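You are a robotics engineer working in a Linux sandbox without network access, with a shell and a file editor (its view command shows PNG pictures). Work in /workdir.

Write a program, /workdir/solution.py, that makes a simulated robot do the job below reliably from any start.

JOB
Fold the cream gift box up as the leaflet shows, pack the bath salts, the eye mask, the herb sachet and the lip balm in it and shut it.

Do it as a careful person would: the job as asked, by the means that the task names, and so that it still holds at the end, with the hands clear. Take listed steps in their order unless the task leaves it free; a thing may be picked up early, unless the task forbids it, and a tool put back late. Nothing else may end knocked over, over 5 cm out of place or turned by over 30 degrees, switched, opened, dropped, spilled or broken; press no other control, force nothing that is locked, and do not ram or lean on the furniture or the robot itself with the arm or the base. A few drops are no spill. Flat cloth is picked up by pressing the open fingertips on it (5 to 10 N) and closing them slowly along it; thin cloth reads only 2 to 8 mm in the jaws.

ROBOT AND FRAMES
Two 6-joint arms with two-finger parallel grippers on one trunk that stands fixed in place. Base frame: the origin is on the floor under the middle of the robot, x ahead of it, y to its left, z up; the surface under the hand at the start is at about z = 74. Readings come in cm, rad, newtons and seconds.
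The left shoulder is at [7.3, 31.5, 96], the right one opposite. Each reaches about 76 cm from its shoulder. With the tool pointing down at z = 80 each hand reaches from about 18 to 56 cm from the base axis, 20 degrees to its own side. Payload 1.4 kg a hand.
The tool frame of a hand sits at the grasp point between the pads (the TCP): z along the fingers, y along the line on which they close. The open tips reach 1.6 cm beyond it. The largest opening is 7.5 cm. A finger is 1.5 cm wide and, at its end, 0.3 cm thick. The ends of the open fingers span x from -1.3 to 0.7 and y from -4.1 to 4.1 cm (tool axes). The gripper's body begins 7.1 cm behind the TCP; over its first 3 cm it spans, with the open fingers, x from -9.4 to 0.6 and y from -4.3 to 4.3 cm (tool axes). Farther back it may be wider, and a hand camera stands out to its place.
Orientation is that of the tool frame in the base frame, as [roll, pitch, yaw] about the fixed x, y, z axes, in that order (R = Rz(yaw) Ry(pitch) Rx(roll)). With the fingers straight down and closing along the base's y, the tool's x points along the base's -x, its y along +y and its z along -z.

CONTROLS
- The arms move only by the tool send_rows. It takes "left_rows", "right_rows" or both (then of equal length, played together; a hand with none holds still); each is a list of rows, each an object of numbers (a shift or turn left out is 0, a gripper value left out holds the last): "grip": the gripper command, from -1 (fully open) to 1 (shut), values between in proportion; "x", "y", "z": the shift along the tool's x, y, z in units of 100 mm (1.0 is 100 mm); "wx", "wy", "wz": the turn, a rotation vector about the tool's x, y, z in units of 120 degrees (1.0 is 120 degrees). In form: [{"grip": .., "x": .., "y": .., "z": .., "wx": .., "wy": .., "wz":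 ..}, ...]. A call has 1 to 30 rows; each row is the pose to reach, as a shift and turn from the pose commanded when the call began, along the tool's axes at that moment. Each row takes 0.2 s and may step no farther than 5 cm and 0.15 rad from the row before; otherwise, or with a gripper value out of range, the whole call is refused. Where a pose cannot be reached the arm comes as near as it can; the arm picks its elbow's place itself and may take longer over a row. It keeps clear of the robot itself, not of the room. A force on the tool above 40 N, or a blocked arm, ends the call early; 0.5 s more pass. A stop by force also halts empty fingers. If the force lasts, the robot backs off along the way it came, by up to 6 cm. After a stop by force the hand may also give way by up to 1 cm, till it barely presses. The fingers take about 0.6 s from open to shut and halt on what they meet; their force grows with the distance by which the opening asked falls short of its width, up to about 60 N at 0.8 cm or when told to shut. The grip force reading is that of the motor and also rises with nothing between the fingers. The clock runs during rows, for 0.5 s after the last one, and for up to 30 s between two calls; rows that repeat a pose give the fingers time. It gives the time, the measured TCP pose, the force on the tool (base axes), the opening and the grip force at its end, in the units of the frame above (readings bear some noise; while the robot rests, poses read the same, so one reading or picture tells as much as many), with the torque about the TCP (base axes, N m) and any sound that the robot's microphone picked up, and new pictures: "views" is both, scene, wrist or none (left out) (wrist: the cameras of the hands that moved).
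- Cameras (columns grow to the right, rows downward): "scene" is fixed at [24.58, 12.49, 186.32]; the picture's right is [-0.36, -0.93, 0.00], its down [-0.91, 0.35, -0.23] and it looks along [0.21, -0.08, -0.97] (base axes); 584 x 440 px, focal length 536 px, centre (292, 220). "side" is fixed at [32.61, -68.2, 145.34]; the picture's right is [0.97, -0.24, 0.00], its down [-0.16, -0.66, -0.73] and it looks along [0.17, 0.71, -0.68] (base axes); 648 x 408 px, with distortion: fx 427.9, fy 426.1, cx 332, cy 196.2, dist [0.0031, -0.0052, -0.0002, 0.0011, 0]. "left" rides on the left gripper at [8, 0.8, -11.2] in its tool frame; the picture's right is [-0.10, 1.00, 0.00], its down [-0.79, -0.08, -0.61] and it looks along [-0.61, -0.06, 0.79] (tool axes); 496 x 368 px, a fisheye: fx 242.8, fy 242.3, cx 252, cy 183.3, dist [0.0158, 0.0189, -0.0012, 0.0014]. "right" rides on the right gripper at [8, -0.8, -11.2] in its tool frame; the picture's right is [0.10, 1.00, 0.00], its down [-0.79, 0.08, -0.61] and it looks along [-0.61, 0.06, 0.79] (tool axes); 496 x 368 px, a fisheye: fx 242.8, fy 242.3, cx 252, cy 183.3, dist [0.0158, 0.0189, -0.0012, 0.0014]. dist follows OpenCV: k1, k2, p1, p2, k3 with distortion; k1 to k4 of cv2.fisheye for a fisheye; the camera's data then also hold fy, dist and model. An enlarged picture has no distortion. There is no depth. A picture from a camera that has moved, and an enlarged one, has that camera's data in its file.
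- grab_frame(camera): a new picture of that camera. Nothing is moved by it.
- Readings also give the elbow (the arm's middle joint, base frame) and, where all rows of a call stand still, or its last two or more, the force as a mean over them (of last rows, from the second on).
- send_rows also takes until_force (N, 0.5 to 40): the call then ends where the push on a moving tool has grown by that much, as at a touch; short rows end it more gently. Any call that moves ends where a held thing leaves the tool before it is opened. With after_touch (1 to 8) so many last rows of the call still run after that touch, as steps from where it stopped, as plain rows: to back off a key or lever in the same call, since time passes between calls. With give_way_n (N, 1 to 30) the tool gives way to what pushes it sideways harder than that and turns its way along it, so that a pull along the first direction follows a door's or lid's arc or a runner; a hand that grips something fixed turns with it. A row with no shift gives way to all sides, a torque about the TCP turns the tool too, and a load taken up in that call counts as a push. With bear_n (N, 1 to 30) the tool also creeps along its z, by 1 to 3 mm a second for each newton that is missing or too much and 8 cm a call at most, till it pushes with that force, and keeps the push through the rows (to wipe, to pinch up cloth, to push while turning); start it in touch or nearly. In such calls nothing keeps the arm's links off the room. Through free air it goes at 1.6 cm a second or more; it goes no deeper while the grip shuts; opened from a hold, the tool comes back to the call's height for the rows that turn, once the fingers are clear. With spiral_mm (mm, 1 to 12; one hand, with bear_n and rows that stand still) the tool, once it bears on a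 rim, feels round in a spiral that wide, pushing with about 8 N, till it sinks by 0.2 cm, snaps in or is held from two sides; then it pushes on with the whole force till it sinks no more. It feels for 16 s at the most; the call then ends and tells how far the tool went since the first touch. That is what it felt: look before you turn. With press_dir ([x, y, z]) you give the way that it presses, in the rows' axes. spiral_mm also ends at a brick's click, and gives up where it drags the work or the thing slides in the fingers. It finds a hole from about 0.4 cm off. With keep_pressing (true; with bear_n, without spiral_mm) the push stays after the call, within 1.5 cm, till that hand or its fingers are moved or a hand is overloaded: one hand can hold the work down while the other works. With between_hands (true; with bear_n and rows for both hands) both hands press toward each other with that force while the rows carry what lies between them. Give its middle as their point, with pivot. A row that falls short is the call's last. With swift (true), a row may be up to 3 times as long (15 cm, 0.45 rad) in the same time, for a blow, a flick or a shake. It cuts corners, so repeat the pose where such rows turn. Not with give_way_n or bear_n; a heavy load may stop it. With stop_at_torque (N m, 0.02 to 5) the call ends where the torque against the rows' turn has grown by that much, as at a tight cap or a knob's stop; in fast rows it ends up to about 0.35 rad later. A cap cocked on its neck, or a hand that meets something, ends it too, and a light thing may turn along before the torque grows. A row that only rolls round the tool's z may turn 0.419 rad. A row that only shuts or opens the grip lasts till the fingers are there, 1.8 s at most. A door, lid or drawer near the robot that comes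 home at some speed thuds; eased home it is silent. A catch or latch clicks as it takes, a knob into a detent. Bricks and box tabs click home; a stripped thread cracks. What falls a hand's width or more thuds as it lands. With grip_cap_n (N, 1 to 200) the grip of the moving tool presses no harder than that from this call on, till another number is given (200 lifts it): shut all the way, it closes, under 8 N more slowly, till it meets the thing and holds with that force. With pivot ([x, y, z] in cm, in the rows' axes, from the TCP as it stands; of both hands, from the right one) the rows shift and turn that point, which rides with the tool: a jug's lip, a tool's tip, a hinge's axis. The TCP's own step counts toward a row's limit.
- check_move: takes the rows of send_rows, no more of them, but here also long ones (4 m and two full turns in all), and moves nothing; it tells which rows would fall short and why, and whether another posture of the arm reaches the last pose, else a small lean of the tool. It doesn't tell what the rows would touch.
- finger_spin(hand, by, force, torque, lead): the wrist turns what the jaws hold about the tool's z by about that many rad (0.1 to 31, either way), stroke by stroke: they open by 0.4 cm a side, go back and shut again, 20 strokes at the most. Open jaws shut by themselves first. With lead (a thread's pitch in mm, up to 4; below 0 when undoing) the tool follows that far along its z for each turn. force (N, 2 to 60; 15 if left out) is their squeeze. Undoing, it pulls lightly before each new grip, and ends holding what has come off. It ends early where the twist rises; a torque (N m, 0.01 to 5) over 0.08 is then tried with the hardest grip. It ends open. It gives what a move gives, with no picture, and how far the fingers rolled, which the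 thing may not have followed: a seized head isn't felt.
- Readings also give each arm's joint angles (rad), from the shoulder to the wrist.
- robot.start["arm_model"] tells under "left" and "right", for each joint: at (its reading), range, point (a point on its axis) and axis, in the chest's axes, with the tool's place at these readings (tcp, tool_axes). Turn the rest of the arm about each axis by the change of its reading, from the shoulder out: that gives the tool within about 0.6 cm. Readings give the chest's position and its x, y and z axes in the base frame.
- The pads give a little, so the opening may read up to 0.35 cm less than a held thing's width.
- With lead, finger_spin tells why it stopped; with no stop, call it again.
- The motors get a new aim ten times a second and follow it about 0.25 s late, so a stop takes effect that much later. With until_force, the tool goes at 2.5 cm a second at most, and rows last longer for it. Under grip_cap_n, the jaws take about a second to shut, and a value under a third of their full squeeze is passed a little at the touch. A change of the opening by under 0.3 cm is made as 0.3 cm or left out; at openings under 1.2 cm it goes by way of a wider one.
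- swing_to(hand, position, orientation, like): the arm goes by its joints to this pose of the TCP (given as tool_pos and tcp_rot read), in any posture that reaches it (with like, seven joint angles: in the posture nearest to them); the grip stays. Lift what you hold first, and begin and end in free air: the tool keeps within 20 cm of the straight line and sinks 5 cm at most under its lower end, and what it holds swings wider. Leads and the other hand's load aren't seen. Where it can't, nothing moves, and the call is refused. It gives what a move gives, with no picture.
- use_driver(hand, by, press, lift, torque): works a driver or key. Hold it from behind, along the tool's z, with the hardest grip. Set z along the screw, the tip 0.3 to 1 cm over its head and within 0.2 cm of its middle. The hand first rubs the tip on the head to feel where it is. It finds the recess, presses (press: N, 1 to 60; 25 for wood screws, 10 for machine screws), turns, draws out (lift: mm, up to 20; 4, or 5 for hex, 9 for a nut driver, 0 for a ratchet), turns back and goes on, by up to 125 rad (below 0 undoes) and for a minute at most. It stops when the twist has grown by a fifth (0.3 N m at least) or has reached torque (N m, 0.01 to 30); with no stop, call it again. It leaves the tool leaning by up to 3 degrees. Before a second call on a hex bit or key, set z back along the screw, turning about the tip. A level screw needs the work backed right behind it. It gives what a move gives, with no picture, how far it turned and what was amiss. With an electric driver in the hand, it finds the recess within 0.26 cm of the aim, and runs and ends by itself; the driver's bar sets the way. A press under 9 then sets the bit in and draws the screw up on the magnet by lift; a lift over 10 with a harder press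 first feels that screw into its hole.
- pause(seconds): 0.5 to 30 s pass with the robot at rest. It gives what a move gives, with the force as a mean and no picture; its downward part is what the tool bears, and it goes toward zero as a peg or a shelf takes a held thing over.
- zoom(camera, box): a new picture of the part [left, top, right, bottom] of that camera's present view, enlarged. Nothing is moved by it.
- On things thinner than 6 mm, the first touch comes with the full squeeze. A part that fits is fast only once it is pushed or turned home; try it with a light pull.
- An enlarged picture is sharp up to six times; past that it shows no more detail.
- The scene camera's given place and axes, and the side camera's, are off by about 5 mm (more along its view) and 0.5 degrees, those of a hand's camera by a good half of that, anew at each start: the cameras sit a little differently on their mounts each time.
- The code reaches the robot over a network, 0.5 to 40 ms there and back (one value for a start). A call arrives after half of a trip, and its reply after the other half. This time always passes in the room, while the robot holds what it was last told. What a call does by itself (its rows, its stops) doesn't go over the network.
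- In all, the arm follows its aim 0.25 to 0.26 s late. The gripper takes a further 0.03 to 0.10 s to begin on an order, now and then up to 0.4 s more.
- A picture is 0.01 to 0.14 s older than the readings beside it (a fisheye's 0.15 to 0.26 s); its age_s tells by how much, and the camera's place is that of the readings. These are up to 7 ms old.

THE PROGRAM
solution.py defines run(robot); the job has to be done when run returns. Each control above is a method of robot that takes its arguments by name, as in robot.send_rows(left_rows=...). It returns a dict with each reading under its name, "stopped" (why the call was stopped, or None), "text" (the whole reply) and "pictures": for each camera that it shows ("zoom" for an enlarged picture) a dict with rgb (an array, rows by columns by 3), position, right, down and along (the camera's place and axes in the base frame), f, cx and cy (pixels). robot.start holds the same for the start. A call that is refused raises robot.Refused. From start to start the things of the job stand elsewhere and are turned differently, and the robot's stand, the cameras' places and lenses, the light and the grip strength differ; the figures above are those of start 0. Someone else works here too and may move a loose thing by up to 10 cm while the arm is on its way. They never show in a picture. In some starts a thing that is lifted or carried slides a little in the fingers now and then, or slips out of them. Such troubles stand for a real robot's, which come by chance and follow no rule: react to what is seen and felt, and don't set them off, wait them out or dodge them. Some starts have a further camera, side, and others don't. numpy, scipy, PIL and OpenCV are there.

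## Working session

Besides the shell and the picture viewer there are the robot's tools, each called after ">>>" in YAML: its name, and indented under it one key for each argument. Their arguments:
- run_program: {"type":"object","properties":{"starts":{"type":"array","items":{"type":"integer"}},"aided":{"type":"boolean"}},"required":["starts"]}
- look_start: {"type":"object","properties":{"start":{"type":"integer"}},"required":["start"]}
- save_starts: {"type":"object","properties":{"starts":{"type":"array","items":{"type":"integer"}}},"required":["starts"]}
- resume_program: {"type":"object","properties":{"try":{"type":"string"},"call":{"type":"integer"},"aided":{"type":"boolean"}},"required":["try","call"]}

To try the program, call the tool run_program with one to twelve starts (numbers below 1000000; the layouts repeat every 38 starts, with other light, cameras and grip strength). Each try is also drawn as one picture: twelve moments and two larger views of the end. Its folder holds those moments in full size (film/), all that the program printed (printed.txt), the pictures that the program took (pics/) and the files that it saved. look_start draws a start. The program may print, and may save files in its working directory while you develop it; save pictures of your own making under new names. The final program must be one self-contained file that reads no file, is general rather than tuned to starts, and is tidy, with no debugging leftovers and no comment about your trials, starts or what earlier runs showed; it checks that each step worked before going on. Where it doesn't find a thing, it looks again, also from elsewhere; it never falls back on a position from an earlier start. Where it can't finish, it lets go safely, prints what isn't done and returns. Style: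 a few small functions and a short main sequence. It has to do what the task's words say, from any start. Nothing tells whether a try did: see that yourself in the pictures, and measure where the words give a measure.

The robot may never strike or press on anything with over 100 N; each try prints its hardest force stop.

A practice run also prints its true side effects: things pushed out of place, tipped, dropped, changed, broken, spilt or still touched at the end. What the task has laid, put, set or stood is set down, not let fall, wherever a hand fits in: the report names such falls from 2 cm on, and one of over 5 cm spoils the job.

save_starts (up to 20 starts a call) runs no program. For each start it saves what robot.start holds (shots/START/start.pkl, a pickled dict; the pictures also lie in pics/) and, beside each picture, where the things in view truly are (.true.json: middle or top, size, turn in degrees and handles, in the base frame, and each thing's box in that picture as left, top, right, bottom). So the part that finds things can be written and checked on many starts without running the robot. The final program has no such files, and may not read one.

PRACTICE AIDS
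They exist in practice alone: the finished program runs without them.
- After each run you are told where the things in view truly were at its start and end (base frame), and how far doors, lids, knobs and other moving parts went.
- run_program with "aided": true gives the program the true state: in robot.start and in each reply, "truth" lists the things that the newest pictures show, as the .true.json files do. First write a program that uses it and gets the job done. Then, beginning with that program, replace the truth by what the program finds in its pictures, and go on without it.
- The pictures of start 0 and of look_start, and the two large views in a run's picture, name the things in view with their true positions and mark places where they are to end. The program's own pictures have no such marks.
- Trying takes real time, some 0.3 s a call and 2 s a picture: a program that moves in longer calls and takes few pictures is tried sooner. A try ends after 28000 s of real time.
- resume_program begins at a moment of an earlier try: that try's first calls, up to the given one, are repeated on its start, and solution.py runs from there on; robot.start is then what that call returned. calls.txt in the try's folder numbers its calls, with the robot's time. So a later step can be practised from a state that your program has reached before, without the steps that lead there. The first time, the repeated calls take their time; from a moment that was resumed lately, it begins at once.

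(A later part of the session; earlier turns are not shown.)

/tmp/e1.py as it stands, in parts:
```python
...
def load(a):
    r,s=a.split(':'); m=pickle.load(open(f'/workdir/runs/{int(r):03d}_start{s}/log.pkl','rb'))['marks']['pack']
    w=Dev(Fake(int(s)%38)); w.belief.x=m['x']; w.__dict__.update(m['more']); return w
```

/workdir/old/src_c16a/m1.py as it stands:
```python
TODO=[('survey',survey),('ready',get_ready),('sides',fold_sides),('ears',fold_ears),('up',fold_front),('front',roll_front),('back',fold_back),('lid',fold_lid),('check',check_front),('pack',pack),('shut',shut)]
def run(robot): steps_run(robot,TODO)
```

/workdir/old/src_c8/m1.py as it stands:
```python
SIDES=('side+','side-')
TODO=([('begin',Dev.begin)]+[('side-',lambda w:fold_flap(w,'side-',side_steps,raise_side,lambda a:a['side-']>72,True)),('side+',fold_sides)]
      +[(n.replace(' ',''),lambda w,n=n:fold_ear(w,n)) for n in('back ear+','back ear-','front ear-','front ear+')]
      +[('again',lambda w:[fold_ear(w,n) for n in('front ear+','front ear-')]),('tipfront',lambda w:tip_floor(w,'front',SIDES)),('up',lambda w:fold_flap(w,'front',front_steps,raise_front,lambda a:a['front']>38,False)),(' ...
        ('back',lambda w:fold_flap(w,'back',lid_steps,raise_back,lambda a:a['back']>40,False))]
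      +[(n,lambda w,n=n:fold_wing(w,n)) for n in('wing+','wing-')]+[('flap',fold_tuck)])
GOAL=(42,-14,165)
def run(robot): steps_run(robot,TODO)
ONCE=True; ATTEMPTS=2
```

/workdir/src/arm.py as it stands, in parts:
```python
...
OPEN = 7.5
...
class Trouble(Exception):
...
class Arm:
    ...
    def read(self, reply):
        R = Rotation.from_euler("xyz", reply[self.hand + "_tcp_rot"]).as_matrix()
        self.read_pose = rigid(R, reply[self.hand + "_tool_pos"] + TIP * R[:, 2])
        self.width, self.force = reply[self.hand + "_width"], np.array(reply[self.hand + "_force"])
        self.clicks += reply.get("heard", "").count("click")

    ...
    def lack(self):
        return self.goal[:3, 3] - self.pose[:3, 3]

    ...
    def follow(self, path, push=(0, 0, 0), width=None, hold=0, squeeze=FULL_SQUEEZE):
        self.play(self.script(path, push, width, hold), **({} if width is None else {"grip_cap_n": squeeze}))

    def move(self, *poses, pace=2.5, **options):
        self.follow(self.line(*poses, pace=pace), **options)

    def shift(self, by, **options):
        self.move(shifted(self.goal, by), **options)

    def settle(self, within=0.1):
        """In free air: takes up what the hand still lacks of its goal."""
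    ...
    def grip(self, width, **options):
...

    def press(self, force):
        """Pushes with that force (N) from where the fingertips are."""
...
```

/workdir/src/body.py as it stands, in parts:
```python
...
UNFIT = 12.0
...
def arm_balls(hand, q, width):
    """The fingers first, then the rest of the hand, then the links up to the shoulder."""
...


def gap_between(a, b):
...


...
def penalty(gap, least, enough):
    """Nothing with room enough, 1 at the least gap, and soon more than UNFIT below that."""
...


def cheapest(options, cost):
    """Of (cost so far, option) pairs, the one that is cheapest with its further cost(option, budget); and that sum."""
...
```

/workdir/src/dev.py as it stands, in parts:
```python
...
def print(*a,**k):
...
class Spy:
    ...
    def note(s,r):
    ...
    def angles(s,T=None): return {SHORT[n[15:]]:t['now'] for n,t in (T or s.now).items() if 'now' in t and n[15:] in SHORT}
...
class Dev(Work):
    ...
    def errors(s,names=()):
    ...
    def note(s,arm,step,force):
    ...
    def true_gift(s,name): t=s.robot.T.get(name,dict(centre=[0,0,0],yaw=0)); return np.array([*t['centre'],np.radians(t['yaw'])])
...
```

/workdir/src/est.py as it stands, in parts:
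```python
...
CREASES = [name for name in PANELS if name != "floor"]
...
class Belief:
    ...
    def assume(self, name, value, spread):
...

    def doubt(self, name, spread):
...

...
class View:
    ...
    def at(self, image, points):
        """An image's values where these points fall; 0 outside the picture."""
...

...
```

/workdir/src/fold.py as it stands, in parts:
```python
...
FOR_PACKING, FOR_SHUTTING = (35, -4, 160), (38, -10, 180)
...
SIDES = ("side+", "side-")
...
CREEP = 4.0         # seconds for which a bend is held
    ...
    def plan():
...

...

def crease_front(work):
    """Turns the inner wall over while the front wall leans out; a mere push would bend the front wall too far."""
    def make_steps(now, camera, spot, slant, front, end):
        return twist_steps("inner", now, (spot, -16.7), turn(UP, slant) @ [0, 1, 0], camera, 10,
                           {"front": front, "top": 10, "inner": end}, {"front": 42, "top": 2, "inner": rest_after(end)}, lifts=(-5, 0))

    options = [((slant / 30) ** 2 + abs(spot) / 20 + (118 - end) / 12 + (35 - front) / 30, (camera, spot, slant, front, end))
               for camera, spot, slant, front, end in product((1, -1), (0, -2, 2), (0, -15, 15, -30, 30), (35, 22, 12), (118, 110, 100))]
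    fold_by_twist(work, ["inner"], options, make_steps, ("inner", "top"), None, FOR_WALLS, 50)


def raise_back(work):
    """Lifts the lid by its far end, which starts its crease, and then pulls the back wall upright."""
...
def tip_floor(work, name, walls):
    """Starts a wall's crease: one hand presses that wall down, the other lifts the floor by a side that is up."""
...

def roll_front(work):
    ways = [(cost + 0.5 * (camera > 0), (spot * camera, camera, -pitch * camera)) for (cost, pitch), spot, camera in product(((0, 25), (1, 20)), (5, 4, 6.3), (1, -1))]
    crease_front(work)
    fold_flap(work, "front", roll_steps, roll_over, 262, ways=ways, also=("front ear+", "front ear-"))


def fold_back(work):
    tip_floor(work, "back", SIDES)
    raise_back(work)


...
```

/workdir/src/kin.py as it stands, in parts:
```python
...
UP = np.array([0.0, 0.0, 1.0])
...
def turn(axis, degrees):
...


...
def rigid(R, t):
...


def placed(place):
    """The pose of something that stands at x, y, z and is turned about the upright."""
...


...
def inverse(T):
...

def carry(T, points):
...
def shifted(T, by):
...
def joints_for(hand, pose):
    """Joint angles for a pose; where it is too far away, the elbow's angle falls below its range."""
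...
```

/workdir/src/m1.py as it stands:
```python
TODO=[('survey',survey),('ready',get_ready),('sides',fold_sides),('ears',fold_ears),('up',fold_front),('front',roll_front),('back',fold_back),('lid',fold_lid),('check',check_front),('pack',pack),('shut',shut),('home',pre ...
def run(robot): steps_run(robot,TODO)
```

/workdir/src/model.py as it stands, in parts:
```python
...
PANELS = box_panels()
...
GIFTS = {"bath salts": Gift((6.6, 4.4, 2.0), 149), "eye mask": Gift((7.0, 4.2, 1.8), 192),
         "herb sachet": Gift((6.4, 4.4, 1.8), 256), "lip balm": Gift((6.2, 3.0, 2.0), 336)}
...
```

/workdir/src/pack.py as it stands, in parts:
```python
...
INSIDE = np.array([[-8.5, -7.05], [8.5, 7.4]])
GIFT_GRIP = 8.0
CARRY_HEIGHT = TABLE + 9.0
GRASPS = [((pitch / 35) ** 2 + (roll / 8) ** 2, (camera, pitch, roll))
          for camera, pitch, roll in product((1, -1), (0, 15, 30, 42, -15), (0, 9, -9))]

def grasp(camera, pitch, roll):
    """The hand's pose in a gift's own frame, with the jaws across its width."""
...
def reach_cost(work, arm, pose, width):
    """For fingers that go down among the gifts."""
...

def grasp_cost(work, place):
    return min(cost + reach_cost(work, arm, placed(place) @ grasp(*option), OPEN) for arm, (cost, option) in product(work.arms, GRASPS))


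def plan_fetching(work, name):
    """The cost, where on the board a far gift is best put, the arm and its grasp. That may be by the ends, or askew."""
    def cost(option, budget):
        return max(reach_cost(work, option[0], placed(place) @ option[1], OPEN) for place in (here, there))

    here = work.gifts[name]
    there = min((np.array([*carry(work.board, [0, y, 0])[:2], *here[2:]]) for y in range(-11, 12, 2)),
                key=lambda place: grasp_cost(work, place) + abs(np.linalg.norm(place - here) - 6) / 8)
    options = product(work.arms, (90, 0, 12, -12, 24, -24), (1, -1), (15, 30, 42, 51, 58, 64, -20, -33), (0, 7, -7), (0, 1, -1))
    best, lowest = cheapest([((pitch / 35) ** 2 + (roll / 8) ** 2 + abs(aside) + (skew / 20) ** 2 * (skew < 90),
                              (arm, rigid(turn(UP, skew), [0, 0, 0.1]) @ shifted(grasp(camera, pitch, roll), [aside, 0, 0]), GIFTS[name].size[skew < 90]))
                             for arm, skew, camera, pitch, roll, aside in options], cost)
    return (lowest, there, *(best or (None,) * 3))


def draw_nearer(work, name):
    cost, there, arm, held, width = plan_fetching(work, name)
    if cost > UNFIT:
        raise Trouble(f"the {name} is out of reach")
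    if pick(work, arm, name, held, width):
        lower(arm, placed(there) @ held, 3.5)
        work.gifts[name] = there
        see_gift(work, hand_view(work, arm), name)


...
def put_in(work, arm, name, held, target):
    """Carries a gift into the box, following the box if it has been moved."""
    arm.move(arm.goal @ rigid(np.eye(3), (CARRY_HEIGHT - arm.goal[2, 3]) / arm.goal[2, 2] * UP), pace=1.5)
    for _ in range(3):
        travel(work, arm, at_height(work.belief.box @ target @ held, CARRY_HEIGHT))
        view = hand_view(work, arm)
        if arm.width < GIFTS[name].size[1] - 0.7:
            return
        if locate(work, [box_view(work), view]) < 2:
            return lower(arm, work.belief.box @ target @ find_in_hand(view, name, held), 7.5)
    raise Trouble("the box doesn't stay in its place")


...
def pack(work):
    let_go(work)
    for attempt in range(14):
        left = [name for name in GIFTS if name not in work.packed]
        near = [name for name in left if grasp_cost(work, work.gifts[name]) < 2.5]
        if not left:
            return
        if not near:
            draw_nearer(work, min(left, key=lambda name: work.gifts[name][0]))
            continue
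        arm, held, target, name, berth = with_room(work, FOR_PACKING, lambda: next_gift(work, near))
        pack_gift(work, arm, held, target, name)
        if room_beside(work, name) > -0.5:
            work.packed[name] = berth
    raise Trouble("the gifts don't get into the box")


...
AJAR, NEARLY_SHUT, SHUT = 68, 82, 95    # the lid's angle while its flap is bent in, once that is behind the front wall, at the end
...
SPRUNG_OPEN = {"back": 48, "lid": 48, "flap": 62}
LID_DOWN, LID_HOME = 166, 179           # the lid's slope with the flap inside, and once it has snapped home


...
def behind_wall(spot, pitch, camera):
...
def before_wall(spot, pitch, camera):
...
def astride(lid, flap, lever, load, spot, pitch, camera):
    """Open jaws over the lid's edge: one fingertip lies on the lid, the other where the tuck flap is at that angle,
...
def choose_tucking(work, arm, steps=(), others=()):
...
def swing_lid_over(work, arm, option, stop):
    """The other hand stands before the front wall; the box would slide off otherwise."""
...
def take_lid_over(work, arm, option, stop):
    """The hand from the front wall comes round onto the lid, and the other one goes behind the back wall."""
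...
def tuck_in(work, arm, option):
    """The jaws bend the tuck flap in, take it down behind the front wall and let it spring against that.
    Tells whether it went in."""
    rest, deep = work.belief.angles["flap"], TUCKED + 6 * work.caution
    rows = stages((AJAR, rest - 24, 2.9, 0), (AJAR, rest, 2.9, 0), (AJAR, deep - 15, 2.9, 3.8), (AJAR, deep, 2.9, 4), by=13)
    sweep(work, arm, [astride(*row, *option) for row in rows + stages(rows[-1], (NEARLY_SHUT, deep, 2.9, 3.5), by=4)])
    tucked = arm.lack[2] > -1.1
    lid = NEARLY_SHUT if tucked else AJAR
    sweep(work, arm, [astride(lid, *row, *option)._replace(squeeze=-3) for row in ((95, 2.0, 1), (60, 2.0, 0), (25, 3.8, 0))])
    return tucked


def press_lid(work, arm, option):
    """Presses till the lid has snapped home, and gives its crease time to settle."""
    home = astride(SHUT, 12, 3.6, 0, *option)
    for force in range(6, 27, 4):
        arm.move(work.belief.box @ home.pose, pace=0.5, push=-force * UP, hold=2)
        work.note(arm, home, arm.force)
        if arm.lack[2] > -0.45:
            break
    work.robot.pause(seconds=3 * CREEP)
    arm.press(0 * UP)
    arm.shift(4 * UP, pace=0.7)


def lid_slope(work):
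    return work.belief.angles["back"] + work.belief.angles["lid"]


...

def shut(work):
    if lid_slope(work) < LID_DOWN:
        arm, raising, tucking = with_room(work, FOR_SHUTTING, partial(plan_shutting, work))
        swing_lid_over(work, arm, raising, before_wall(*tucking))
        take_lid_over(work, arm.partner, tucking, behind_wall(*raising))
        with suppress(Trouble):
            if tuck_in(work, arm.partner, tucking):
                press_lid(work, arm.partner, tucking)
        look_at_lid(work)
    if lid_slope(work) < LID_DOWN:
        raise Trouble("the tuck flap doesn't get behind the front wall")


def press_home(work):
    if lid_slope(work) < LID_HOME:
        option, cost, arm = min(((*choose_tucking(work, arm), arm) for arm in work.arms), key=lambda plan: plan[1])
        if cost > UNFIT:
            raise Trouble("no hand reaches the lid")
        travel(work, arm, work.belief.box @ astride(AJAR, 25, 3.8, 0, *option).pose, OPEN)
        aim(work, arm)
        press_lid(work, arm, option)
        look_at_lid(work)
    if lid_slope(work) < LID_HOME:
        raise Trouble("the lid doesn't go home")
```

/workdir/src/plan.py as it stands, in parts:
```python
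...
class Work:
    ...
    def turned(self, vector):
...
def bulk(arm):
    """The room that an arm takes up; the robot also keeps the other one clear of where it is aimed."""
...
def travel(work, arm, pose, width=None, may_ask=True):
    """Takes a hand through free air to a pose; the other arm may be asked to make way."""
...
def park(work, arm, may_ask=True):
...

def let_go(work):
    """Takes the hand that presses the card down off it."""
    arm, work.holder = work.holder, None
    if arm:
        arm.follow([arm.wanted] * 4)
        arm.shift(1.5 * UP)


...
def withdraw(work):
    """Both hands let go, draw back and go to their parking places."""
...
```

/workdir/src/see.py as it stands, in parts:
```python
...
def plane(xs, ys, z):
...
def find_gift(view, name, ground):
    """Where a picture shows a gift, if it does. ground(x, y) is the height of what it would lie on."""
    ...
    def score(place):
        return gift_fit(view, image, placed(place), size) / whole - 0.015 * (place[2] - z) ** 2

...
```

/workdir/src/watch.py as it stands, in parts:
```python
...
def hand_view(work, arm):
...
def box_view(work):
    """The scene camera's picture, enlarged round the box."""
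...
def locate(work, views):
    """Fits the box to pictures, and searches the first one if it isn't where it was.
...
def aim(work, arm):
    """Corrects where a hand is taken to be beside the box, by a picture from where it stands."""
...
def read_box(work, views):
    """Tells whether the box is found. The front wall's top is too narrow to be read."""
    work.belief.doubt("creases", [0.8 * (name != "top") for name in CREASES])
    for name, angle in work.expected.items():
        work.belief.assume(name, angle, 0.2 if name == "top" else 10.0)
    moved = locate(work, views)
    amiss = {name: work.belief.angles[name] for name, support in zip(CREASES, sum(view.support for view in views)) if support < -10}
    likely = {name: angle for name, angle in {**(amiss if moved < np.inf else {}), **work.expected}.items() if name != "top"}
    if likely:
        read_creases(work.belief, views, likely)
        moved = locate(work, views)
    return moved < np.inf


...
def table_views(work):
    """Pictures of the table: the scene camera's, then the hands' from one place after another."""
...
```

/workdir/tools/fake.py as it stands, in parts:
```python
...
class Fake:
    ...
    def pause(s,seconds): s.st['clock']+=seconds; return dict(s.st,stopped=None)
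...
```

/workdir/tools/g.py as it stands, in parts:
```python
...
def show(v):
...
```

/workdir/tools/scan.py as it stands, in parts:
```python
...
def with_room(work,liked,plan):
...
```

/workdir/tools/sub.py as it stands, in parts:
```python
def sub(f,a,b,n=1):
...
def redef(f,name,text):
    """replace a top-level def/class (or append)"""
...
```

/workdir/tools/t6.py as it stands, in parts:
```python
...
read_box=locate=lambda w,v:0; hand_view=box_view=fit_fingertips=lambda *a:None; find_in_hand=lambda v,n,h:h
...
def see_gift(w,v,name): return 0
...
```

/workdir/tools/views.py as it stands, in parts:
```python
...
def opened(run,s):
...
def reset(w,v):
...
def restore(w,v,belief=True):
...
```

View /tmp/m.png

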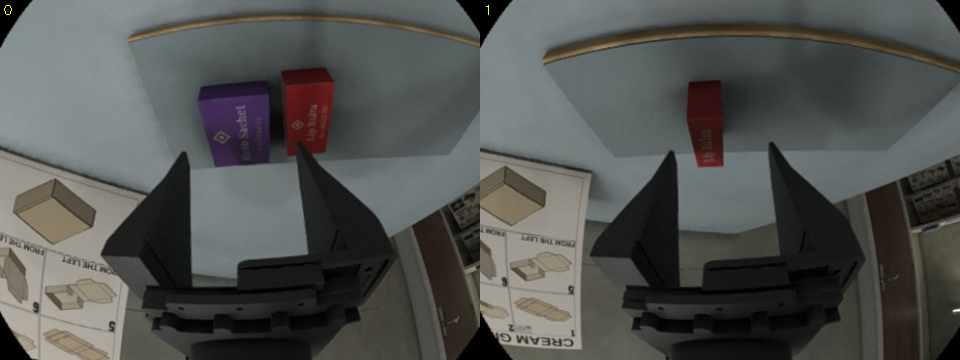

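```bash
cd /workdir && cat > tools/mv.py <<'E'
"""gifts that move while no jaws hold them"""
import glob,pickle,os,sys,numpy as np
for d in sorted(glob.glob('runs/*')):
    n=int(os.path.basename(d)[:3])
    if n<int(sys.argv[1]) or not os.path.exists(d+'/log.pkl'): continue
    log=pickle.load(open(d+'/log.pkl','rb'))['log']; last={}; out=[]; hands={}
    for r in log:
        was=dict(hands)
        for h in('left','right'):
            if h+'_width' in r: hands[h]=(np.array(r[h+'_tool_pos']),r[h+'_width'])
        for t in r.get('truth',[]):
            if t['name'] in('bath salts','eye mask','herb sachet','lip balm'):
                p=np.array(t['centre'])
                if t['name'] in last and np.linalg.norm(p-last[t['name']])>1.0 and not any(np.linalg.norm(q-p)<3 and abs(w-t['size'][1])<.4 for q,w in hands.values()):
                    out.append(f"{r['n']} {t['name'][:4]} {(p-last[t['name']]).round(1)} hand {min(np.linalg.norm(q-p) for q,w in hands.values()):.0f}")
                last[t['name']]=p
    if out: print(os.path.basename(d),out[:4])
E
python3 tools/mv.py 92 | cut -c1-220
```

```text
092_start39 ['772 herb [0.1 0.  3.5] hand 1', '773 herb [-6.2  1.4 -0.7] hand 1', '777 herb [-0.5  0.1 -2.5] hand 1', '816 bath [-6.7 -2.3  0. ] hand 7']
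092_start41 ['784 bath [-0.7  5.2  0. ] hand 6', '784 eye  [ 0.2  1.2 -0.1] hand 13', '784 herb [-2.4  2.6 -0.1] hand 13', '784 lip  [1.6 4.2 0. ] hand 6']
092_start46 ['738 bath [-4.2  3.8 -0.2] hand 13', '738 eye  [-2.8 -7.4 -0.1] hand 6', '738 herb [-9.3 -3.1 -0.1] hand 7', '738 lip  [ 1.9 -0.1 -0.2] hand 13']
092_start48 ['679 bath [-0.9  1.7 -0.2] hand 14', '679 eye  [-5.7  3.3 -0.2] hand 13', '679 herb [-7.7 -1.9  0. ] hand 6', '679 lip  [-3.2 -3.1  0. ] hand 7']
092_start65 ['778 bath [-5.8  1.3 -0.3] hand 14', '778 eye  [-1.1 -0.3 -0.3] hand 13', '778 herb [-3.5  6.1 -0.1] hand 7', '778 lip  [ 0.9  4.7 -0.1] hand 6']
099_start100 ['691 lip  [-0.5  0.   2.7] hand 3', '692 lip  [-6.1 -0.3  0.2] hand 3', '696 lip  [-0.2  0.1 -2.3] hand 3', '698 lip  [-0.3  0.1 -1. ] hand 3']
099_start107 ['636 lip  [-0.2  0.1  3.4] hand 1', '637 lip  [-7.8 -1.   0.1] hand 1', '641 lip  [-0.1  0.1 -2.3] hand 1', '643 lip  [-0.4  0.1 -1. ] hand 1']
099_start42 ['615 herb [-1.  -0.3  2. ] hand 2', '616 herb [-10.1  -6.8   0.6] hand 1', '620 herb [-0.2  0.1 -2.3] hand 1']
099_start51 ['646 eye  [-0.7  0.   2.5] hand 1', '647 eye  [-10.9  -4.    0.2] hand 1', '651 eye  [-0.2  0.1 -2.5] hand 1', '655 eye  [-0.4  0.1 -1.3] hand 1']
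099_start52 ['749 bath [-0.7  0.2  2.6] hand 1', '750 bath [-11.9   3.    0.2] hand 1', '753 bath [-0.4  0.2 -2.5] hand 1', '793 bath [ 0.4 -0.5  0.8] hand 13']
099_start61 ['757 bath [  2.5 -16.3  -0.1] hand 5', '757 eye  [  2.5 -14.4  -0.2] hand 13', '757 herb [  1.6 -15.5   0. ] hand 6', '757 lip  [  3.4 -15.   -0.3] hand 13']
099_start71 ['629 bath [-0.3  0.   3.2] hand 2', '630 bath [-5.8  1.5 -0.5] hand 2', '634 bath [-0.3  0.  -2.4] hand 2', '674 bath [-4.1  2.9 -0.2] hand 7']
099_start76 ['738 bath [-5.3 -2.6 -0.4] hand 13', '738 eye  [-1.2 -4.  -0.4] hand 13', '738 herb [-3.8  2.  -0.2] hand 6', '738 lip  [ 0.7  1.2 -0.2] hand 6']
099_start84 ['745 eye  [ 0.9 -0.4  0.3] hand 7', '747 bath [-6.2  3.7 -0.2] hand 12', '747 eye  [-9.4 -2.  -0.1] hand 5', '747 herb [-3.7 -5.2 -0.1] hand 8']
099_start86 ['597 lip  [ 2.8 -1.2  0. ] hand 6', '628 bath [-0.7  0.8 -0.2] hand 13', '628 eye  [-5.2  2.5 -0.1] hand 13', '628 herb [-7.2 -2.4  0. ] hand 6']
101_start71 ['721 bath [0.7 0.8 0. ] hand 7', '721 eye  [0.7 0.8 0. ] hand 10', '721 herb [0.7 0.8 0. ] hand 9', '721 lip  [0.7 0.9 0. ] hand 8']
102_start382 ['698 herb [-0.1  0.3 -1.2] hand 2', '784 bath [0.5 1.1 0. ] hand 7', '784 eye  [0.5 1.  0. ] hand 10', '784 herb [0.6 1.2 0. ] hand 7']
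102_start385 ['709 eye  [0.5 1.  0. ] hand 7', '709 lip  [0.7 0.8 0. ] hand 8', '710 bath [1.1 0.9 0. ] hand 10', '710 eye  [1.1 1.5 0. ] hand 7']
102_start386 ['663 bath [-6.9 -2.3 -0.1] hand 7', '663 eye  [-2.4 -4.1 -0.1] hand 7', '663 herb [-4.7  2.7 -0.2] hand 14', '663 lip  [-0.2  1.  -0.2] hand 14']
102_start387 ['702 herb [-0.7  0.1  2.7] hand 1', '703 herb [-10.9  -6.2   0.3] hand 1', '704 herb [-0.2  0.  -2.4] hand 1', '750 bath [-5.8 -1.9 -0.4] hand 13']
102_start389 ['643 bath [-3.9  2.6 -0.1] hand 7', '643 eye  [-1.3 -4.2 -0.3] hand 13', '643 herb [-5.8 -2.5 -0.3] hand 13', '691 eye  [0.1 1.  0. ] hand 8']
102_start392 ['701 herb [0.7 1.  0. ] hand 7', '701 lip  [0.9 0.8 0. ] hand 8']
102_start395 ['644 herb [-0.3 -0.1  2.7] hand 1', '645 herb [-7.8 -2.9 -0.1] hand 1', '649 herb [-0.2  0.1 -2.4] hand 1', '739 bath [1.2 1.  0. ] hand 10']
102_start397 ['799 lip  [0.8 0.6 0. ] hand 7', '800 bath [1.  1.3 0. ] hand 9', '800 eye  [1.1 1.5 0. ] hand 8', '800 herb [1.1 1.2 0. ] hand 11']
102_start398 ['635 bath [-7.  -2.8 -0.4] hand 13', '635 eye  [-2.4 -4.5 -0.4] hand 13', '635 lip  [-4.5  2.6 -0.1] hand 5']
102_start400 ['731 bath [0.4 1.1 0. ] hand 7', '731 eye  [0.4 1.  0. ] hand 9', '731 herb [0.5 1.1 0. ] hand 7', '731 lip  [0.5 1.  0. ] hand 8']
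102_start401 ['693 bath [-4.5  5.4  0. ] hand 7', '693 eye  [-2.3  3.6  0. ] hand 6', '693 herb [-6.6  3.2 -0.1] hand 14', '693 lip  [-4.5  1.3 -0.1] hand 13']
103_start381 ['879 herb [-0.2  0.   2.9] hand 1', '880 herb [-6.7  1.3 -0.2] hand 1', '884 herb [-0.6  0.1 -2.9] hand 1', '888 herb [-0.4  0.1 -1. ] hand 1']
103_start383 ['761 bath [0.5 1.  0. ] hand 8', '761 eye  [0.4 1.1 0. ] hand 10', '761 herb [0.5 1.1 0. ] hand 7', '761 lip  [0.4 1.  0. ] hand 7']
103_start391 ['878 bath [0.8 1.1 0. ] hand 8', '878 eye  [0.8 1.1 0. ] hand 10', '878 herb [0.8 1.2 0. ] hand 7', '878 lip  [0.8 1.1 0. ] hand 8']
103_start396 ['609 bath [-0.7  0.2  2.5] hand 2', '610 bath [-6.5  4.9 -0.3] hand 2', '614 bath [-0.4  0.  -2.4] hand 2', '704 bath [0.6 1.1 0. ] hand 7']
103_start402 ['700 bath [0.5 0.9 0. ] hand 9', '700 eye  [0.9 0.8 0. ] hand 8', '700 lip  [0.7 1.1 0. ] hand 7']
103_start405 ['588 eye  [ 0.8 -0.8  0. ] hand 5', '590 eye  [ 1.3 -1.4  0. ] hand 4', '729 bath [1.3 1.3 0. ] hand 9', '729 eye  [1.2 1.2 0. ] hand 10']
103_start406 ['624 bath [-2.6 -1.1  4.6] hand 3', '668 eye  [-0.7 -0.7 -3.6] hand 4', '725 eye  [ 1.2 -0.2  0. ] hand 10', '731 lip  [-0.1 -0.4 -4.3] hand 6']
103_start407 ['736 bath [0.5 0.9 0. ] hand 7']
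103_start408 ['692 bath [0.8 1.2 0. ] hand 7', '692 eye  [0.8 1.  0. ] hand 10', '692 herb [0.8 1.1 0. ] hand 9', '692 lip  [0.9 1.1 0. ] hand 8']
103_start409 ['710 bath [0.6 0.9 0. ] hand 7', '710 eye  [0.6 0.9 0. ] hand 10', '710 herb [0.6 0.9 0. ] hand 9', '710 lip  [0.6 0.8 0. ] hand 8']
103_start410 ['746 bath [0.6 0.9 0. ] hand 7', '746 eye  [0.6 0.9 0. ] hand 10', '746 herb [0.6 0.9 0. ] hand 8', '746 lip  [0.7 0.9 0. ] hand 8']
103_start412 ['612 herb [-0.1  1.1  0. ] hand 5', '613 herb [-0.1  1.2  0. ] hand 6', '637 lip  [ 0.9 -1.4  0.7] hand 4']
```

```bash
cd /workdir && cp -r src old/src_c17a && cat tools/t6.py tools/sub.py; cat tools/t7.py | head -30
```

```text
"""t6.py START... : dry run of the whole job with an ideal robot and ideal outcomes"""
exec(open('/workdir/tools/dry.py').read())
exec(open('/workdir/src/m1.py').read())
from multiprocessing import Pool
import io,contextlib
OUT={('back','lid','flap'):None}
def look(w,arm=None,away=False):
    if away: park(w,arm)
    e,w.expected=w.expected,{}
    if e.get('flap',0)>50 and e['back']<80: e=dict(flap=62,back=12,lid=24)
    elif 'lid' in e and len(e)==3 and e['back']<80: e=dict(back=36,lid=25,flap=8)
    for k,v in e.items(): w.belief.assume(k,v,1)
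read_box=locate=lambda w,v:0; hand_view=box_view=fit_fingertips=lambda *a:None; find_in_hand=lambda v,n,h:h
def seek_gifts(w,names):
    T={t['name']:t for c in('scene','left','right') for t in json.load(open(f'/workdir/shots/{w.s}/pics/000_{c}.true.json'))['things']}; w.robot.T.update(T)
    for n in names: w.gifts[n]=w.true_gift(n)
def see_gift(w,v,name): return 0
_pick=pick
def pick(w,arm,name,held,width): w.robot.r.thing=width; return _pick(w,arm,name,held,width)
_put=put_in
def put_in(w,arm,name,held,target): _put(w,arm,name,held,target); w.gifts[name]=np.array([*carry(w.belief.box,target[:3,3]),w.belief['box'][3]]); w.robot.r.thing=3
_latch=latch
def latch(*a): _latch(*a); return True
def look_at_lid(w): withdraw(w); w.belief.assume('lid',95,1); w.belief.assume('back',88,1)
def one(s):
  with contextlib.redirect_stdout(io.StringIO()) as o:
    w=Dev(Fake(int(s))); w.s=s; w.verbose=False; t=time.time()
    for n,f in TODO:
        try: print(n); f(w)
        except Trouble as e: print('TROUBLE',n,e,w.belief['box'][[0,1,3]]*[1,1,57.3]); pickle.dump(w.state(),open(f'/tmp/dry{s}.pkl','wb')); break
        if n=='survey': print('START',s,(w.belief['box'][[0,1,3]]*[1,1,57.3]).round(),'edge',round(w.edge))
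        if n==os.environ.get('UNTIL'): break
    print('END',w.robot.n,round(w.robot.clock),round(time.time()-t))
  L=o.getvalue().split('\n'); open(f'/tmp/dry{s}.txt','w').write('\n'.join(L))
  return ' '.join(l if l[:3] in('STA','TRO','END') else '/'+next(x for x in L[k::-1] if x[:1]!=' ') for k,l in enumerate(L) if l[:3] in('STA','TRO','END') or 'slid' in l)
if __name__=='__main__':
    for r in Pool(2).imap(one,sys.argv[1:] or range(38)): print(r,flush=True)
def sub(f,a,b,n=1):
    f='/workdir/src/'+f; s=open(f).read(); assert s.count(a)>=1 and (n==0 or s.count(a)==n),(f,a,s.count(a)); open(f,'w').write(s.replace(a,b))
def redef(f,name,text):
    """replace a top-level def/class (or append)"""
    import re
    f='/workdir/src/'+f; s=open(f).read(); m=re.search(r'^(def|class) %s\b.*?(?=^\S|\Z)'%name,s,re.S|re.M)
    new=text.strip('\n')+'\n\n\n' if text.strip() else ''
    s=s[:m.start()]+new+s[m.end():] if m else s.rstrip('\n')+'\n\n\n'+new
    open(f,'w').write(s.rstrip('\n')+'\n')
"""t7.py RUN:START... : dry run of shut from a run's packed state"""
import sys
_a=sys.argv[1:]; sys.argv=sys.argv[:1]
_n=__name__; __name__='x'; exec(open('/workdir/tools/t6.py').read()); __name__=_n
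def two(a):
  r,s=a.split(':'); m=pickle.load(open(f'/workdir/runs/{int(r):03d}_start{s}/log.pkl','rb'))['marks']['pack']
  with contextlib.redirect_stdout(io.StringIO()) as o:
    w=Dev(Fake(int(s)%38)); w.verbose=False; t=time.time(); w.belief.x=m['x']; w.__dict__.update(m['more'])
    try:
        for arm in w.arms: park(w,arm)
        print('START',a,w.belief['box'][[0,1,3]]*[1,1,57.3],'edge',round(w.edge),brief({k:w.belief.angles[k] for k in('back','lid','flap')})); shut(w)
    except Trouble as e: print('TROUBLE',e)
    print('END',round(time.time()-t))
  L=o.getvalue().strip().split('\n'); return '\n'.join(l for k,l in enumerate(L) if 'plan' not in l or 'plan' not in L[k+1])
if __name__=='__main__':
    for r in Pool(2).imap(two,_a): builtins.print(r,flush=True)
```

```bash
cd /workdir && python3 - <<'E'
exec(open('/workdir/tools/sub.py').read())
# packing: neighbours, blocked descent
sub('pack.py','''def grasp_cost(work, place):''','''def finger_room(gifts, pose, opening):
    """The least gap between the fingertips and the gifts, seen from above."""
    tips = carry(pose, plane((0.6, -0.6, -1.8), np.array([-1, 1]) * (opening / 2 + 0.2), 0).reshape(-1, 3))
    return min((np.abs(carry(inverse(placed(place)), tips)) - np.divide(GIFTS[name].size, 2))[:, :2].max(1).min()
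               for name, place in gifts.items())


def roomiest(gifts, pose, width):
    """That gap at its best, and how far the hand shifts along its jaws for it; a neighbour may lie close."""
    rooms = {aside: finger_room(gifts, pose @ rigid(np.eye(3), [0, aside, 0]), min(width + SPARE, OPEN)) for aside in np.linspace(-1.1, 1.1, 23)}
    aside = max(rooms, key=lambda aside: min(rooms[aside], 1.0) - abs(aside) / 100)
    return rooms[aside], aside


def handy(work, name):
    room, _ = roomiest(work.gifts, placed(work.gifts[name]) @ grasp(1, 0, 0), GIFTS[name].size[1])
    return room > 0.3 and grasp_cost(work, work.gifts[name]) < 2.5


def grasp_cost(work, place):''')
sub('pack.py','''GIFT_GRIP = 8.0
''','''GIFT_GRIP = 8.0
SPARE = 2.6         # the jaws open by so much more than a gift's width
THINNEST = 1.3      # jaws that are closer hold no gift
''')
redef('pack.py','plan_fetching','''
def plan_fetching(work, name):
    """The cost, where on the board a far or hemmed-in gift is best put, the arm and its grasp. That may be by the ends, or askew."""
    def crowded(place):
        return sum(5 * max(0.0, 7 - np.linalg.norm((other - place)[:2])) for other in work.gifts.values() if other is not here)

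    def cost(option, budget):
        reach = max(reach_cost(work, option[0], placed(place) @ option[1], OPEN) for place in (here, there))
        return reach if reach > budget else reach + penalty(roomiest(work.gifts, placed(here) @ option[1], option[2])[0], 0.2, 0.6)

    here = work.gifts[name]
    there = min((np.array([*carry(work.board, [0, y, 0])[:2], *here[2:]]) for y in range(-11, 12, 2)),
                key=lambda place: grasp_cost(work, place) + crowded(place) + abs(np.linalg.norm(place - here) - 6) / 8)
    options = product(work.arms, (90, 0, 12, -12, 24, -24), (1, -1), (15, 30, 42, 51, 58, 64, -20, -33), (0, 7, -7), (0, 1, -1))
    best, lowest = cheapest([((pitch / 35) ** 2 + (roll / 8) ** 2 + abs(aside) + (skew / 20) ** 2 * (skew < 90),
                              (arm, rigid(turn(UP, skew), [0, 0, 0.1]) @ shifted(grasp(camera, pitch, roll), [aside, 0, 0]), GIFTS[name].size[skew < 90]))
                             for arm, skew, camera, pitch, roll, aside in options], cost)
    return (lowest, name, there, *(best or (None,) * 3))
''')
sub('pack.py','''def draw_nearer(work, name):
    cost, there, arm, held, width = plan_fetching(work, name)
''','''def draw_nearer(work, names):
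    cost, name, there, arm, held, width = min((plan_fetching(work, name) for name in names), key=lambda plan: plan[0])
''')
redef('pack.py','pick','''
def come_over(work, arm, name, held, width):
    """Brings the open hand over a gift, following it if it has been moved. Tells whether it is there."""
    park(work, arm.partner)
    for _ in range(3):
        if reach_cost(work, arm, placed(work.gifts[name]) @ held, OPEN) > UNFIT:
            break
        travel(work, arm, shifted(placed(work.gifts[name]) @ held, 3.5 * UP), min(width + SPARE, OPEN))
        view = hand_view(work, arm)
        if see_gift(work, view, name) < 1.5:
            see_gifts(work, view, [other for other in GIFTS if other != name and other not in work.packed])
            return True
    return False


def pick(work, arm, name, held, width):
    """Takes a gift up, unless a finger lands on something. Tells whether it is in the hand."""
    if not come_over(work, arm, name, held, width):
        return False
    pose = placed(work.gifts[name]) @ held
    pose = pose @ rigid(np.eye(3), [0, roomiest(work.gifts, pose, width)[1], 0])
    arm.move(shifted(pose, 2.5 * UP), pace=1.0)
    arm.settle(0.12)
    arm.move(pose, pace=0.6)
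    gripped = arm.lack[2] > -0.9
    if gripped:
        arm.settle(0.25)
        arm.grip(0, hold=4, squeeze=GIFT_GRIP)
        gripped = THINNEST < arm.width < width + 0.6
        if not gripped:
            arm.grip(min(arm.width + 1.0, OPEN))
    arm.shift(3.5 * UP, pace=1.2)
    return gripped and arm.width > THINNEST
''')
sub('pack.py','if arm.width < GIFTS[name].size[1] - 0.7:','if arm.width < THINNEST:')
sub('pack.py','if grasp_cost(work, work.gifts[name]) < 2.5]','if handy(work, name)]')
sub('pack.py','draw_nearer(work, min(left, key=lambda name: work.gifts[name][0]))','draw_nearer(work, left)')
redef('watch.py','seek_gifts','''
def see_gifts(work, view, names):
    """Notes the places of these gifts, and returns those that the picture doesn't show."""
    found = {name: find_gift(view, name, work.ground) for name in names}
    work.gifts.update({name: place for name, place in found.items() if place is not None})
    return [name for name in names if found[name] is None]


def seek_gifts(work, names):
    for view in table_views(work):
        names = see_gifts(work, view, names)
        if not names:
            return
    raise Trouble(f"the {names[0]} isn't to be found")
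''')
sub('see.py','- 0.015 * (place[2] - z) ** 2','- 0.015 * (place[2] - z) ** 2 - 0.3 * (place[2] - z) ** 4')
# amiss
sub('watch.py','''    amiss = {name: work.belief.angles[name] for name, support in zip(CREASES, sum(view.support for view in views)) if support < -10}
''','''    doubtful = {"front" if name == "top" else name for name, support in zip(CREASES, sum(view.support for view in views)) if support < -10}
    amiss = {name: work.belief.angles[name] for name in doubtful}
''')
# shutting
sub('pack.py','((95, 2.0, 1), (60, 2.0, 0), (25, 3.8, 0))','((95, 2.0, 1), (60, 1.0, 0), (15, 0.6, 0), (3, 3.6, 0))')
sub('pack.py','''LID_DOWN, LID_HOME = 166, 179           # the lid's slope with the flap inside, and once it has snapped home
''','''LID_DOWN = {"back": 88, "lid": 94, "flap": 86}
''')
redef('pack.py','press_lid','''
def press_lid(work, arm, option):
    """Presses the lid down, and gives its crease time to settle. Tells by the hand's height whether it has gone home."""
    home = astride(SHUT, 12, 3.6, 0, *option)
    for force in (6, 10, 14):
        arm.move(work.belief.box @ home.pose, pace=0.5, push=-force * UP, hold=2)
        work.note(arm, home, arm.force)
        sunk = arm.lack[2] > -0.5
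        if sunk:
            break
    work.robot.pause(seconds=2 * CREEP)
    arm.press(0 * UP)
    arm.shift(4 * UP, pace=0.7)
    return sunk
''')
redef('pack.py','lid_slope','')
redef('pack.py','look_at_lid','''
def lid_is_down(work):
    """A lid that hides the gifts is down; any other has sprung open."""
    withdraw(work)
    view = box_view(work)
    cover = view.at(view.cream, carry(work.belief.box, plane(np.arange(-6, 6.1, 0.5), np.arange(-5, 6.1, 0.5), 5.0))).mean()
    print("  cover", cover)
    if cover > 0.7:
        for name, angle in LID_DOWN.items():
            work.belief.assume(name, angle, 1.0)
        work.belief.doubt("box", [1.0, 1.0, 0, 0.04])
        locate(work, [view])
    work.expected = {} if cover > 0.7 else dict(SPRUNG_OPEN)
    return cover > 0.7
''')
redef('pack.py','shut','''
def shut(work):
    arm, raising, tucking = with_room(work, FOR_SHUTTING, partial(plan_shutting, work))
    swing_lid_over(work, arm, raising, before_wall(*tucking))
    take_lid_over(work, arm.partner, tucking, behind_wall(*raising))
    with suppress(Trouble):
        if tuck_in(work, arm.partner, tucking):
            press_lid(work, arm.partner, tucking)
    if not lid_is_down(work):
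        raise Trouble("the tuck flap doesn't get behind the front wall")
''')
redef('pack.py','press_home','''
def press_home(work):
    option, cost, arm = min(((*choose_tucking(work, arm), arm) for arm in work.arms), key=lambda plan: plan[1])
    if cost > UNFIT:
        raise Trouble("no hand reaches the lid")
    travel(work, arm, work.belief.box @ astride(AJAR, 25, 3.8, 0, *option).pose, OPEN)
    aim(work, arm)
    if not (press_lid(work, arm, option) and lid_is_down(work)):
        raise Trouble("the lid doesn't go home")
''')
E
sed -i "s/^def look_at_lid.*/def lid_is_down(w): withdraw(w); w.belief.assume('lid',95,1); w.belief.assume('back',88,1); w.belief.assume('flap',86,1); return True/" tools/t6.py
export OMP_NUM_THREADS=1 OPENBLAS_NUM_THREADS=1 && cat > tools/u2.py <<'E'
exec(open('/workdir/tools/views.py').read())
w,V=opened(103,412)
for v in V:
    if v['n'] in(560,587,613,628,655,665,725):
        view=restore(w,v); t=time.time()
        for name in GIFTS:
            if name in w.packed: continue
            r=find_gift(view,name,w.ground); builtins.print(v['n'],name,None if r is None else (r-w.true_gift(name))[:3].round(1),np.round(view.area,2))
        if v['n']==628:
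            see_gifts(w,view,['herb sachet','lip balm']); builtins.print('  ',[(roomiest(w.gifts,placed(w.gifts[n])@grasp(1,0,0),GIFTS[n].size[1]),handy(w,n),plan_fetching(w,n)[::5]) for n in('herb sachet','lip balm')],time.time()-t)
w,V=opened(103,406)
a,b=[v for v in V if v['n'] in(505,506)]; vs=[restore(w,b),None]; vs[1]=restore(w,a); reset(w,b); w.expected={'side+':93,'back':12}; read_box(w,vs); builtins.print(w.errors())
E
python3 tools/u2.py | cut -c1-200
```

```text
560 bath salts [-0.1  0.5 -0.1] [0.74 0.88]
560 eye mask [ 0.   0.7 -0.2] [0.72 0.91]
560 herb sachet [-0.4  1.1 -0.2] [0.6  0.73]
560 lip balm [-0.3  0.9 -0.1] [1.23 1.  ]
587 eye mask [ 0.1  0.5 -0.1] [0.82 0.84]
587 herb sachet [ 0.2  0.5 -0.3] [0.8  0.86]
587 lip balm [-0.2  0.7  0.2] [1.13 0.92]
613 herb sachet [ 0.5 -1.7 -0.2] [0.72 0.79]
613 lip balm [0.1 0.4 0. ] [1.06 0.83]
628 herb sachet [ 0.1  0.6 -0.1] [0.73 0.79]
628 lip balm [0.1 0.4 0.2] [1.12 0.83]
   [((np.float64(0.46387922697638473), np.float64(1.0)), True, (0.18367346938775508, 6.4)), ((np.float64(0.407431087755584), np.float64(-1.0)), True, (0.18367346938775508, 6.2))] 1.5203275680541992
655 lip balm [ 0.4  0.7 -0.8] [0.59 0.62]
665 lip balm [ 0.3  0.6 -0.8] [0.55 0.61]
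725 lip balm [ 0.3  0.4 -0.8] [0.83 0.59]
  locate 506 [0.75, 0.9] moved 1.3 left [ 1.14  0.2  -0.39] off 0.9 0.2 0.2 s+=93(83) f=91(52) top=77(43) inner=102(70)
  locate 506 [0.94, 0.86] moved 0.2 left [ 0.12  0.07 -0.02] off 1.0 0.3 0.0 s+=91(83) top=77(43) inner=102(70)
off 1.0 0.3 0.0 s+=91(83) top=77(43) inner=102(70)
```

```bash
cd /workdir && python3 - <<'E'
exec(open('/workdir/tools/sub.py').read())
sub('pack.py','''        locate(work, [view])
    work.expected = {} if cover > 0.7 else dict(SPRUNG_OPEN)
''','''        work.expected = {}
        locate(work, [view])
''')
sub('pack.py','''[other for other in GIFTS if other != name and other not in work.packed])''','''[other for other, place in work.gifts.items() if 0 < np.linalg.norm((place - work.gifts[name])[:2]) < 10])''')
s=open('/workdir/tools/t6.py').read()
s=s.replace("def one(s):","""V=os.environ.get('V'); tb=('tipback',lambda w:tip_floor(w,'back',SIDES))
if V=='A': TODO.insert(4,tb)
if V=='B': TODO[5:5]=[('crease',crease_front),tb]
def one(s):""")
open('/workdir/tools/t6.py','w').write(s)
E
export OMP_NUM_THREADS=1 OPENBLAS_NUM_THREADS=1; for v in 0 A B; do echo V=$v; V=$v UNTIL=back timeout 280 python3 tools/t6.py 1 11 24 26 32 16; done
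```

```text
V=0
START 1 [ 48.  -2. 158.] edge 25 /sides /ears /up /back END 349 717 38
START 11 [ 33. -11. 165.] edge 18 /sides /back END 332 692 30
START 24 [ 54. -24. 148.] edge 39 /sides /sides /ears /up /front /back END 354 720 44
START 26 [ 51. -19. 146.] edge 33 /sides /ears /up /back END 334 679 26
START 32 [ 42.  -9. 215.] edge 24 /ears /up /back END 344 713 34
START 16 [ 46. -15. 173.] edge 34 /sides /sides /back END 321 655 33
V=A
START 1 [ 48.  -2. 158.] edge 25 /sides /ears /up END 341 706 34
START 11 [ 33. -11. 165.] edge 18 /sides /tipback /up END 344 720 38
START 24 [ 54. -24. 148.] edge 39 /sides /sides /ears TROUBLE tipback the hands find no room for it [ 43.   -24.   175.01] END 193 398 79
START 26 [ 51. -19. 146.] edge 33 /sides /ears /up END 327 671 26
START 32 [ 42.  -9. 215.] edge 24 /ears /up END 336 702 30
START 16 [ 46. -15. 173.] edge 34 /sides /sides /tipback /up END 333 682 46
V=B
START 1 [ 48.  -2. 158.] edge 25 /sides /ears /up /tipback END 350 723 39
START 11 [ 33. -11. 165.] edge 18 /sides /tipback END 333 698 31
START 24 [ 54. -24. 148.] edge 39 /sides /sides /ears /up /tipback /front /back END 366 755 60
START 26 [ 51. -19. 146.] edge 33 /sides /ears /up /tipback END 333 675 32
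START 32 [ 42.  -9. 215.] edge 24 /ears /up /tipback END 345 719 35
START 16 [ 46. -15. 173.] edge 34 /sides /sides /tipback END 321 653 41
```

```bash
cd /workdir && python3 - <<'E'
exec(open('/workdir/tools/sub.py').read())
redef('plan.py','let_go','''
def let_go(work, ways=(0.0,)):
    """Takes the hand that presses the card down off it, by that one of the ways aside which suits the other arm best."""
    arm, work.holder = work.holder, None
    if arm:
        arm.follow([arm.wanted] * 4)
        arm.move(max((shifted(arm.goal, 1.5 * UP + aside) for aside in ways),
                     key=lambda pose: gap_between(arm_balls(arm.hand, joints_for(arm.hand, pose), 0), bulk(arm.partner))))
''')
sub('fold.py','''        let_go(work)
        arm.move(poses[-2], pace=1.0)''','''        let_go(work, [work.turned(turn(UP, by) @ [*PANELS[steps[0].base][2], 0.2]) * 2.5 for by in (-80, 0, 80)])
        arm.move(poses[-2], pace=1.0)''')
sub('fold.py','''def roll_front(work):
''','''def roll_front(work):
    """The back wall's crease is started before the tabs go in, as tipping the floor could shake them loose."""
''')
sub('fold.py','''    crease_front(work)
    fold_flap''','''    crease_front(work)
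    with suppress(NoRoom):
        tip_floor(work, "back", SIDES)
    fold_flap''')
sub('fold.py','''    tip_floor(work, "back", SIDES)
    raise_back(work)''','''    if work.belief.angles["back"] < 6:
        tip_floor(work, "back", SIDES)
    raise_back(work)''')
s=open('/workdir/tools/t6.py').read()
s=s.replace("if V=='A': TODO.insert(4,tb)","if V=='S': TODO.insert(6,('sag',lambda w:w.belief.assume('back',6.1,1)))")
s=s.replace("def see_gift(w,v,name): return 0","def see_gift(w,v,name): return 0\nsee_gifts=see_gift")
open('/workdir/tools/t6.py','w').write(s)
E
python3 tools/n.py 103 407 30 140 '!!|plan|Tak' | cut -c1-170 | tail -5;  python3 tools/n.py 103 391 294 493 '!!|look|Tak|slid' | cut -c1-170 | head -20; grep -B3 -A1 'stopped' runs/103_start391/notes.txt | cut -c1-200 | head
export OMP_NUM_THREADS=1 OPENBLAS_NUM_THREADS=1; V=S timeout 500 python3 tools/t6.py 1 11 24 32
```

```text
plan 1.0 at [40.0 -19.9 174.5] right ('side-', 0, 0, 1, 42) pin [10.7 -0] [.3 -.2 .9] [0 -1 -.3] .3s
!! 130 right hand out of reach, approached as far as the arm can row 6 (row 6: the arm would meet the other arm; short by .8 cm and .0 rad)
!! 133 right hand out of reach, approached as far as the arm can row 2 (row 2: the arm would meet the other arm; short by .8 cm and .0 rad)
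Taking it up again: a move was stopped: row 2 (row 2: the arm would meet the other arm; short by .8 cm and .0 rad)
!! 136 left hand out of reach, approached as far as the arm can row 2 (row 2: the arm would meet the other arm; short by .8 cm and .0 rad)
look 294 expected s+=84 fE+=82 | off -.0 -.1 .1 fE+=91(90) s+=82(83)
look 324 expected s+=82 f=17 | off -.1 -.0 -.2 f=17(16) s+=83(82)
look 352 expected f=45 | off -.1 -.0 -.2 f=20(20)
look 368 expected | off .0 .1 -.3 f=0(19)
slid True [37 -12 74.0 190.0] [36.7 -11.9 74.0 189.7]
look 396 expected s+=82 f=17 | off -.1 -.0 -.3 f=20(20) s+=82(80)
look 423 expected f=45 | off -.1 .0 -.3 f=21(20)
look 439 expected | off .0 .0 -.1 f=0(20)
slid True [37 -12 74.0 190.0] [37.0 -12.1 74.0 189.9]
look 465 expected s+=81 f=17 | off -.1 -.0 -.1 f=15(16) s+=80(79)
look 493 expected f=45 | off -.0 -.1 -.0 f=46(45)
  plan 2.6 at [ 37.07 -11.91 189.55] right (-3, 1, -12) pin [3. 0.] [-0.14 -0.5   0.86] [ 1.  -0.3 -0. ] 0.5s
  locate 173 [0.98, 0.99] moved 0.1 left [-0.16 -0.14  0.07] off -0.0 -0.0 -0.4 wing+=2(6)
  locate 180 [0.98, 0.96] moved 0.1 right [-0.1   0.09  0.04] off -0.0 0.1 0.6 wing+=2(6)
  !! 181 stopped stopped in row 5 (right hand): the force on the tool passed its limit at 40 N (the readings are from after the stop); the commanded pose is now the measured one
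     185 19>16 [13.67  3.35  0.07] lack [-0.1  -0.35  0.21] F [-0.  -0.4 -0.2]
START 1 [ 48.  -2. 158.] edge 25 /sides /ears /up /front /lid END 538 1080 45
START 11 [ 33. -11. 165.] edge 18 /sides /front /lid END 510 1040 36
START 24 [ 54. -24. 148.] edge 39 /sides /sides /ears /up /front /front /back /lid /lid END 579 1144 66
START 32 [ 42.  -9. 215.] edge 24 /ears /up /front /lid END 520 1049 38
```

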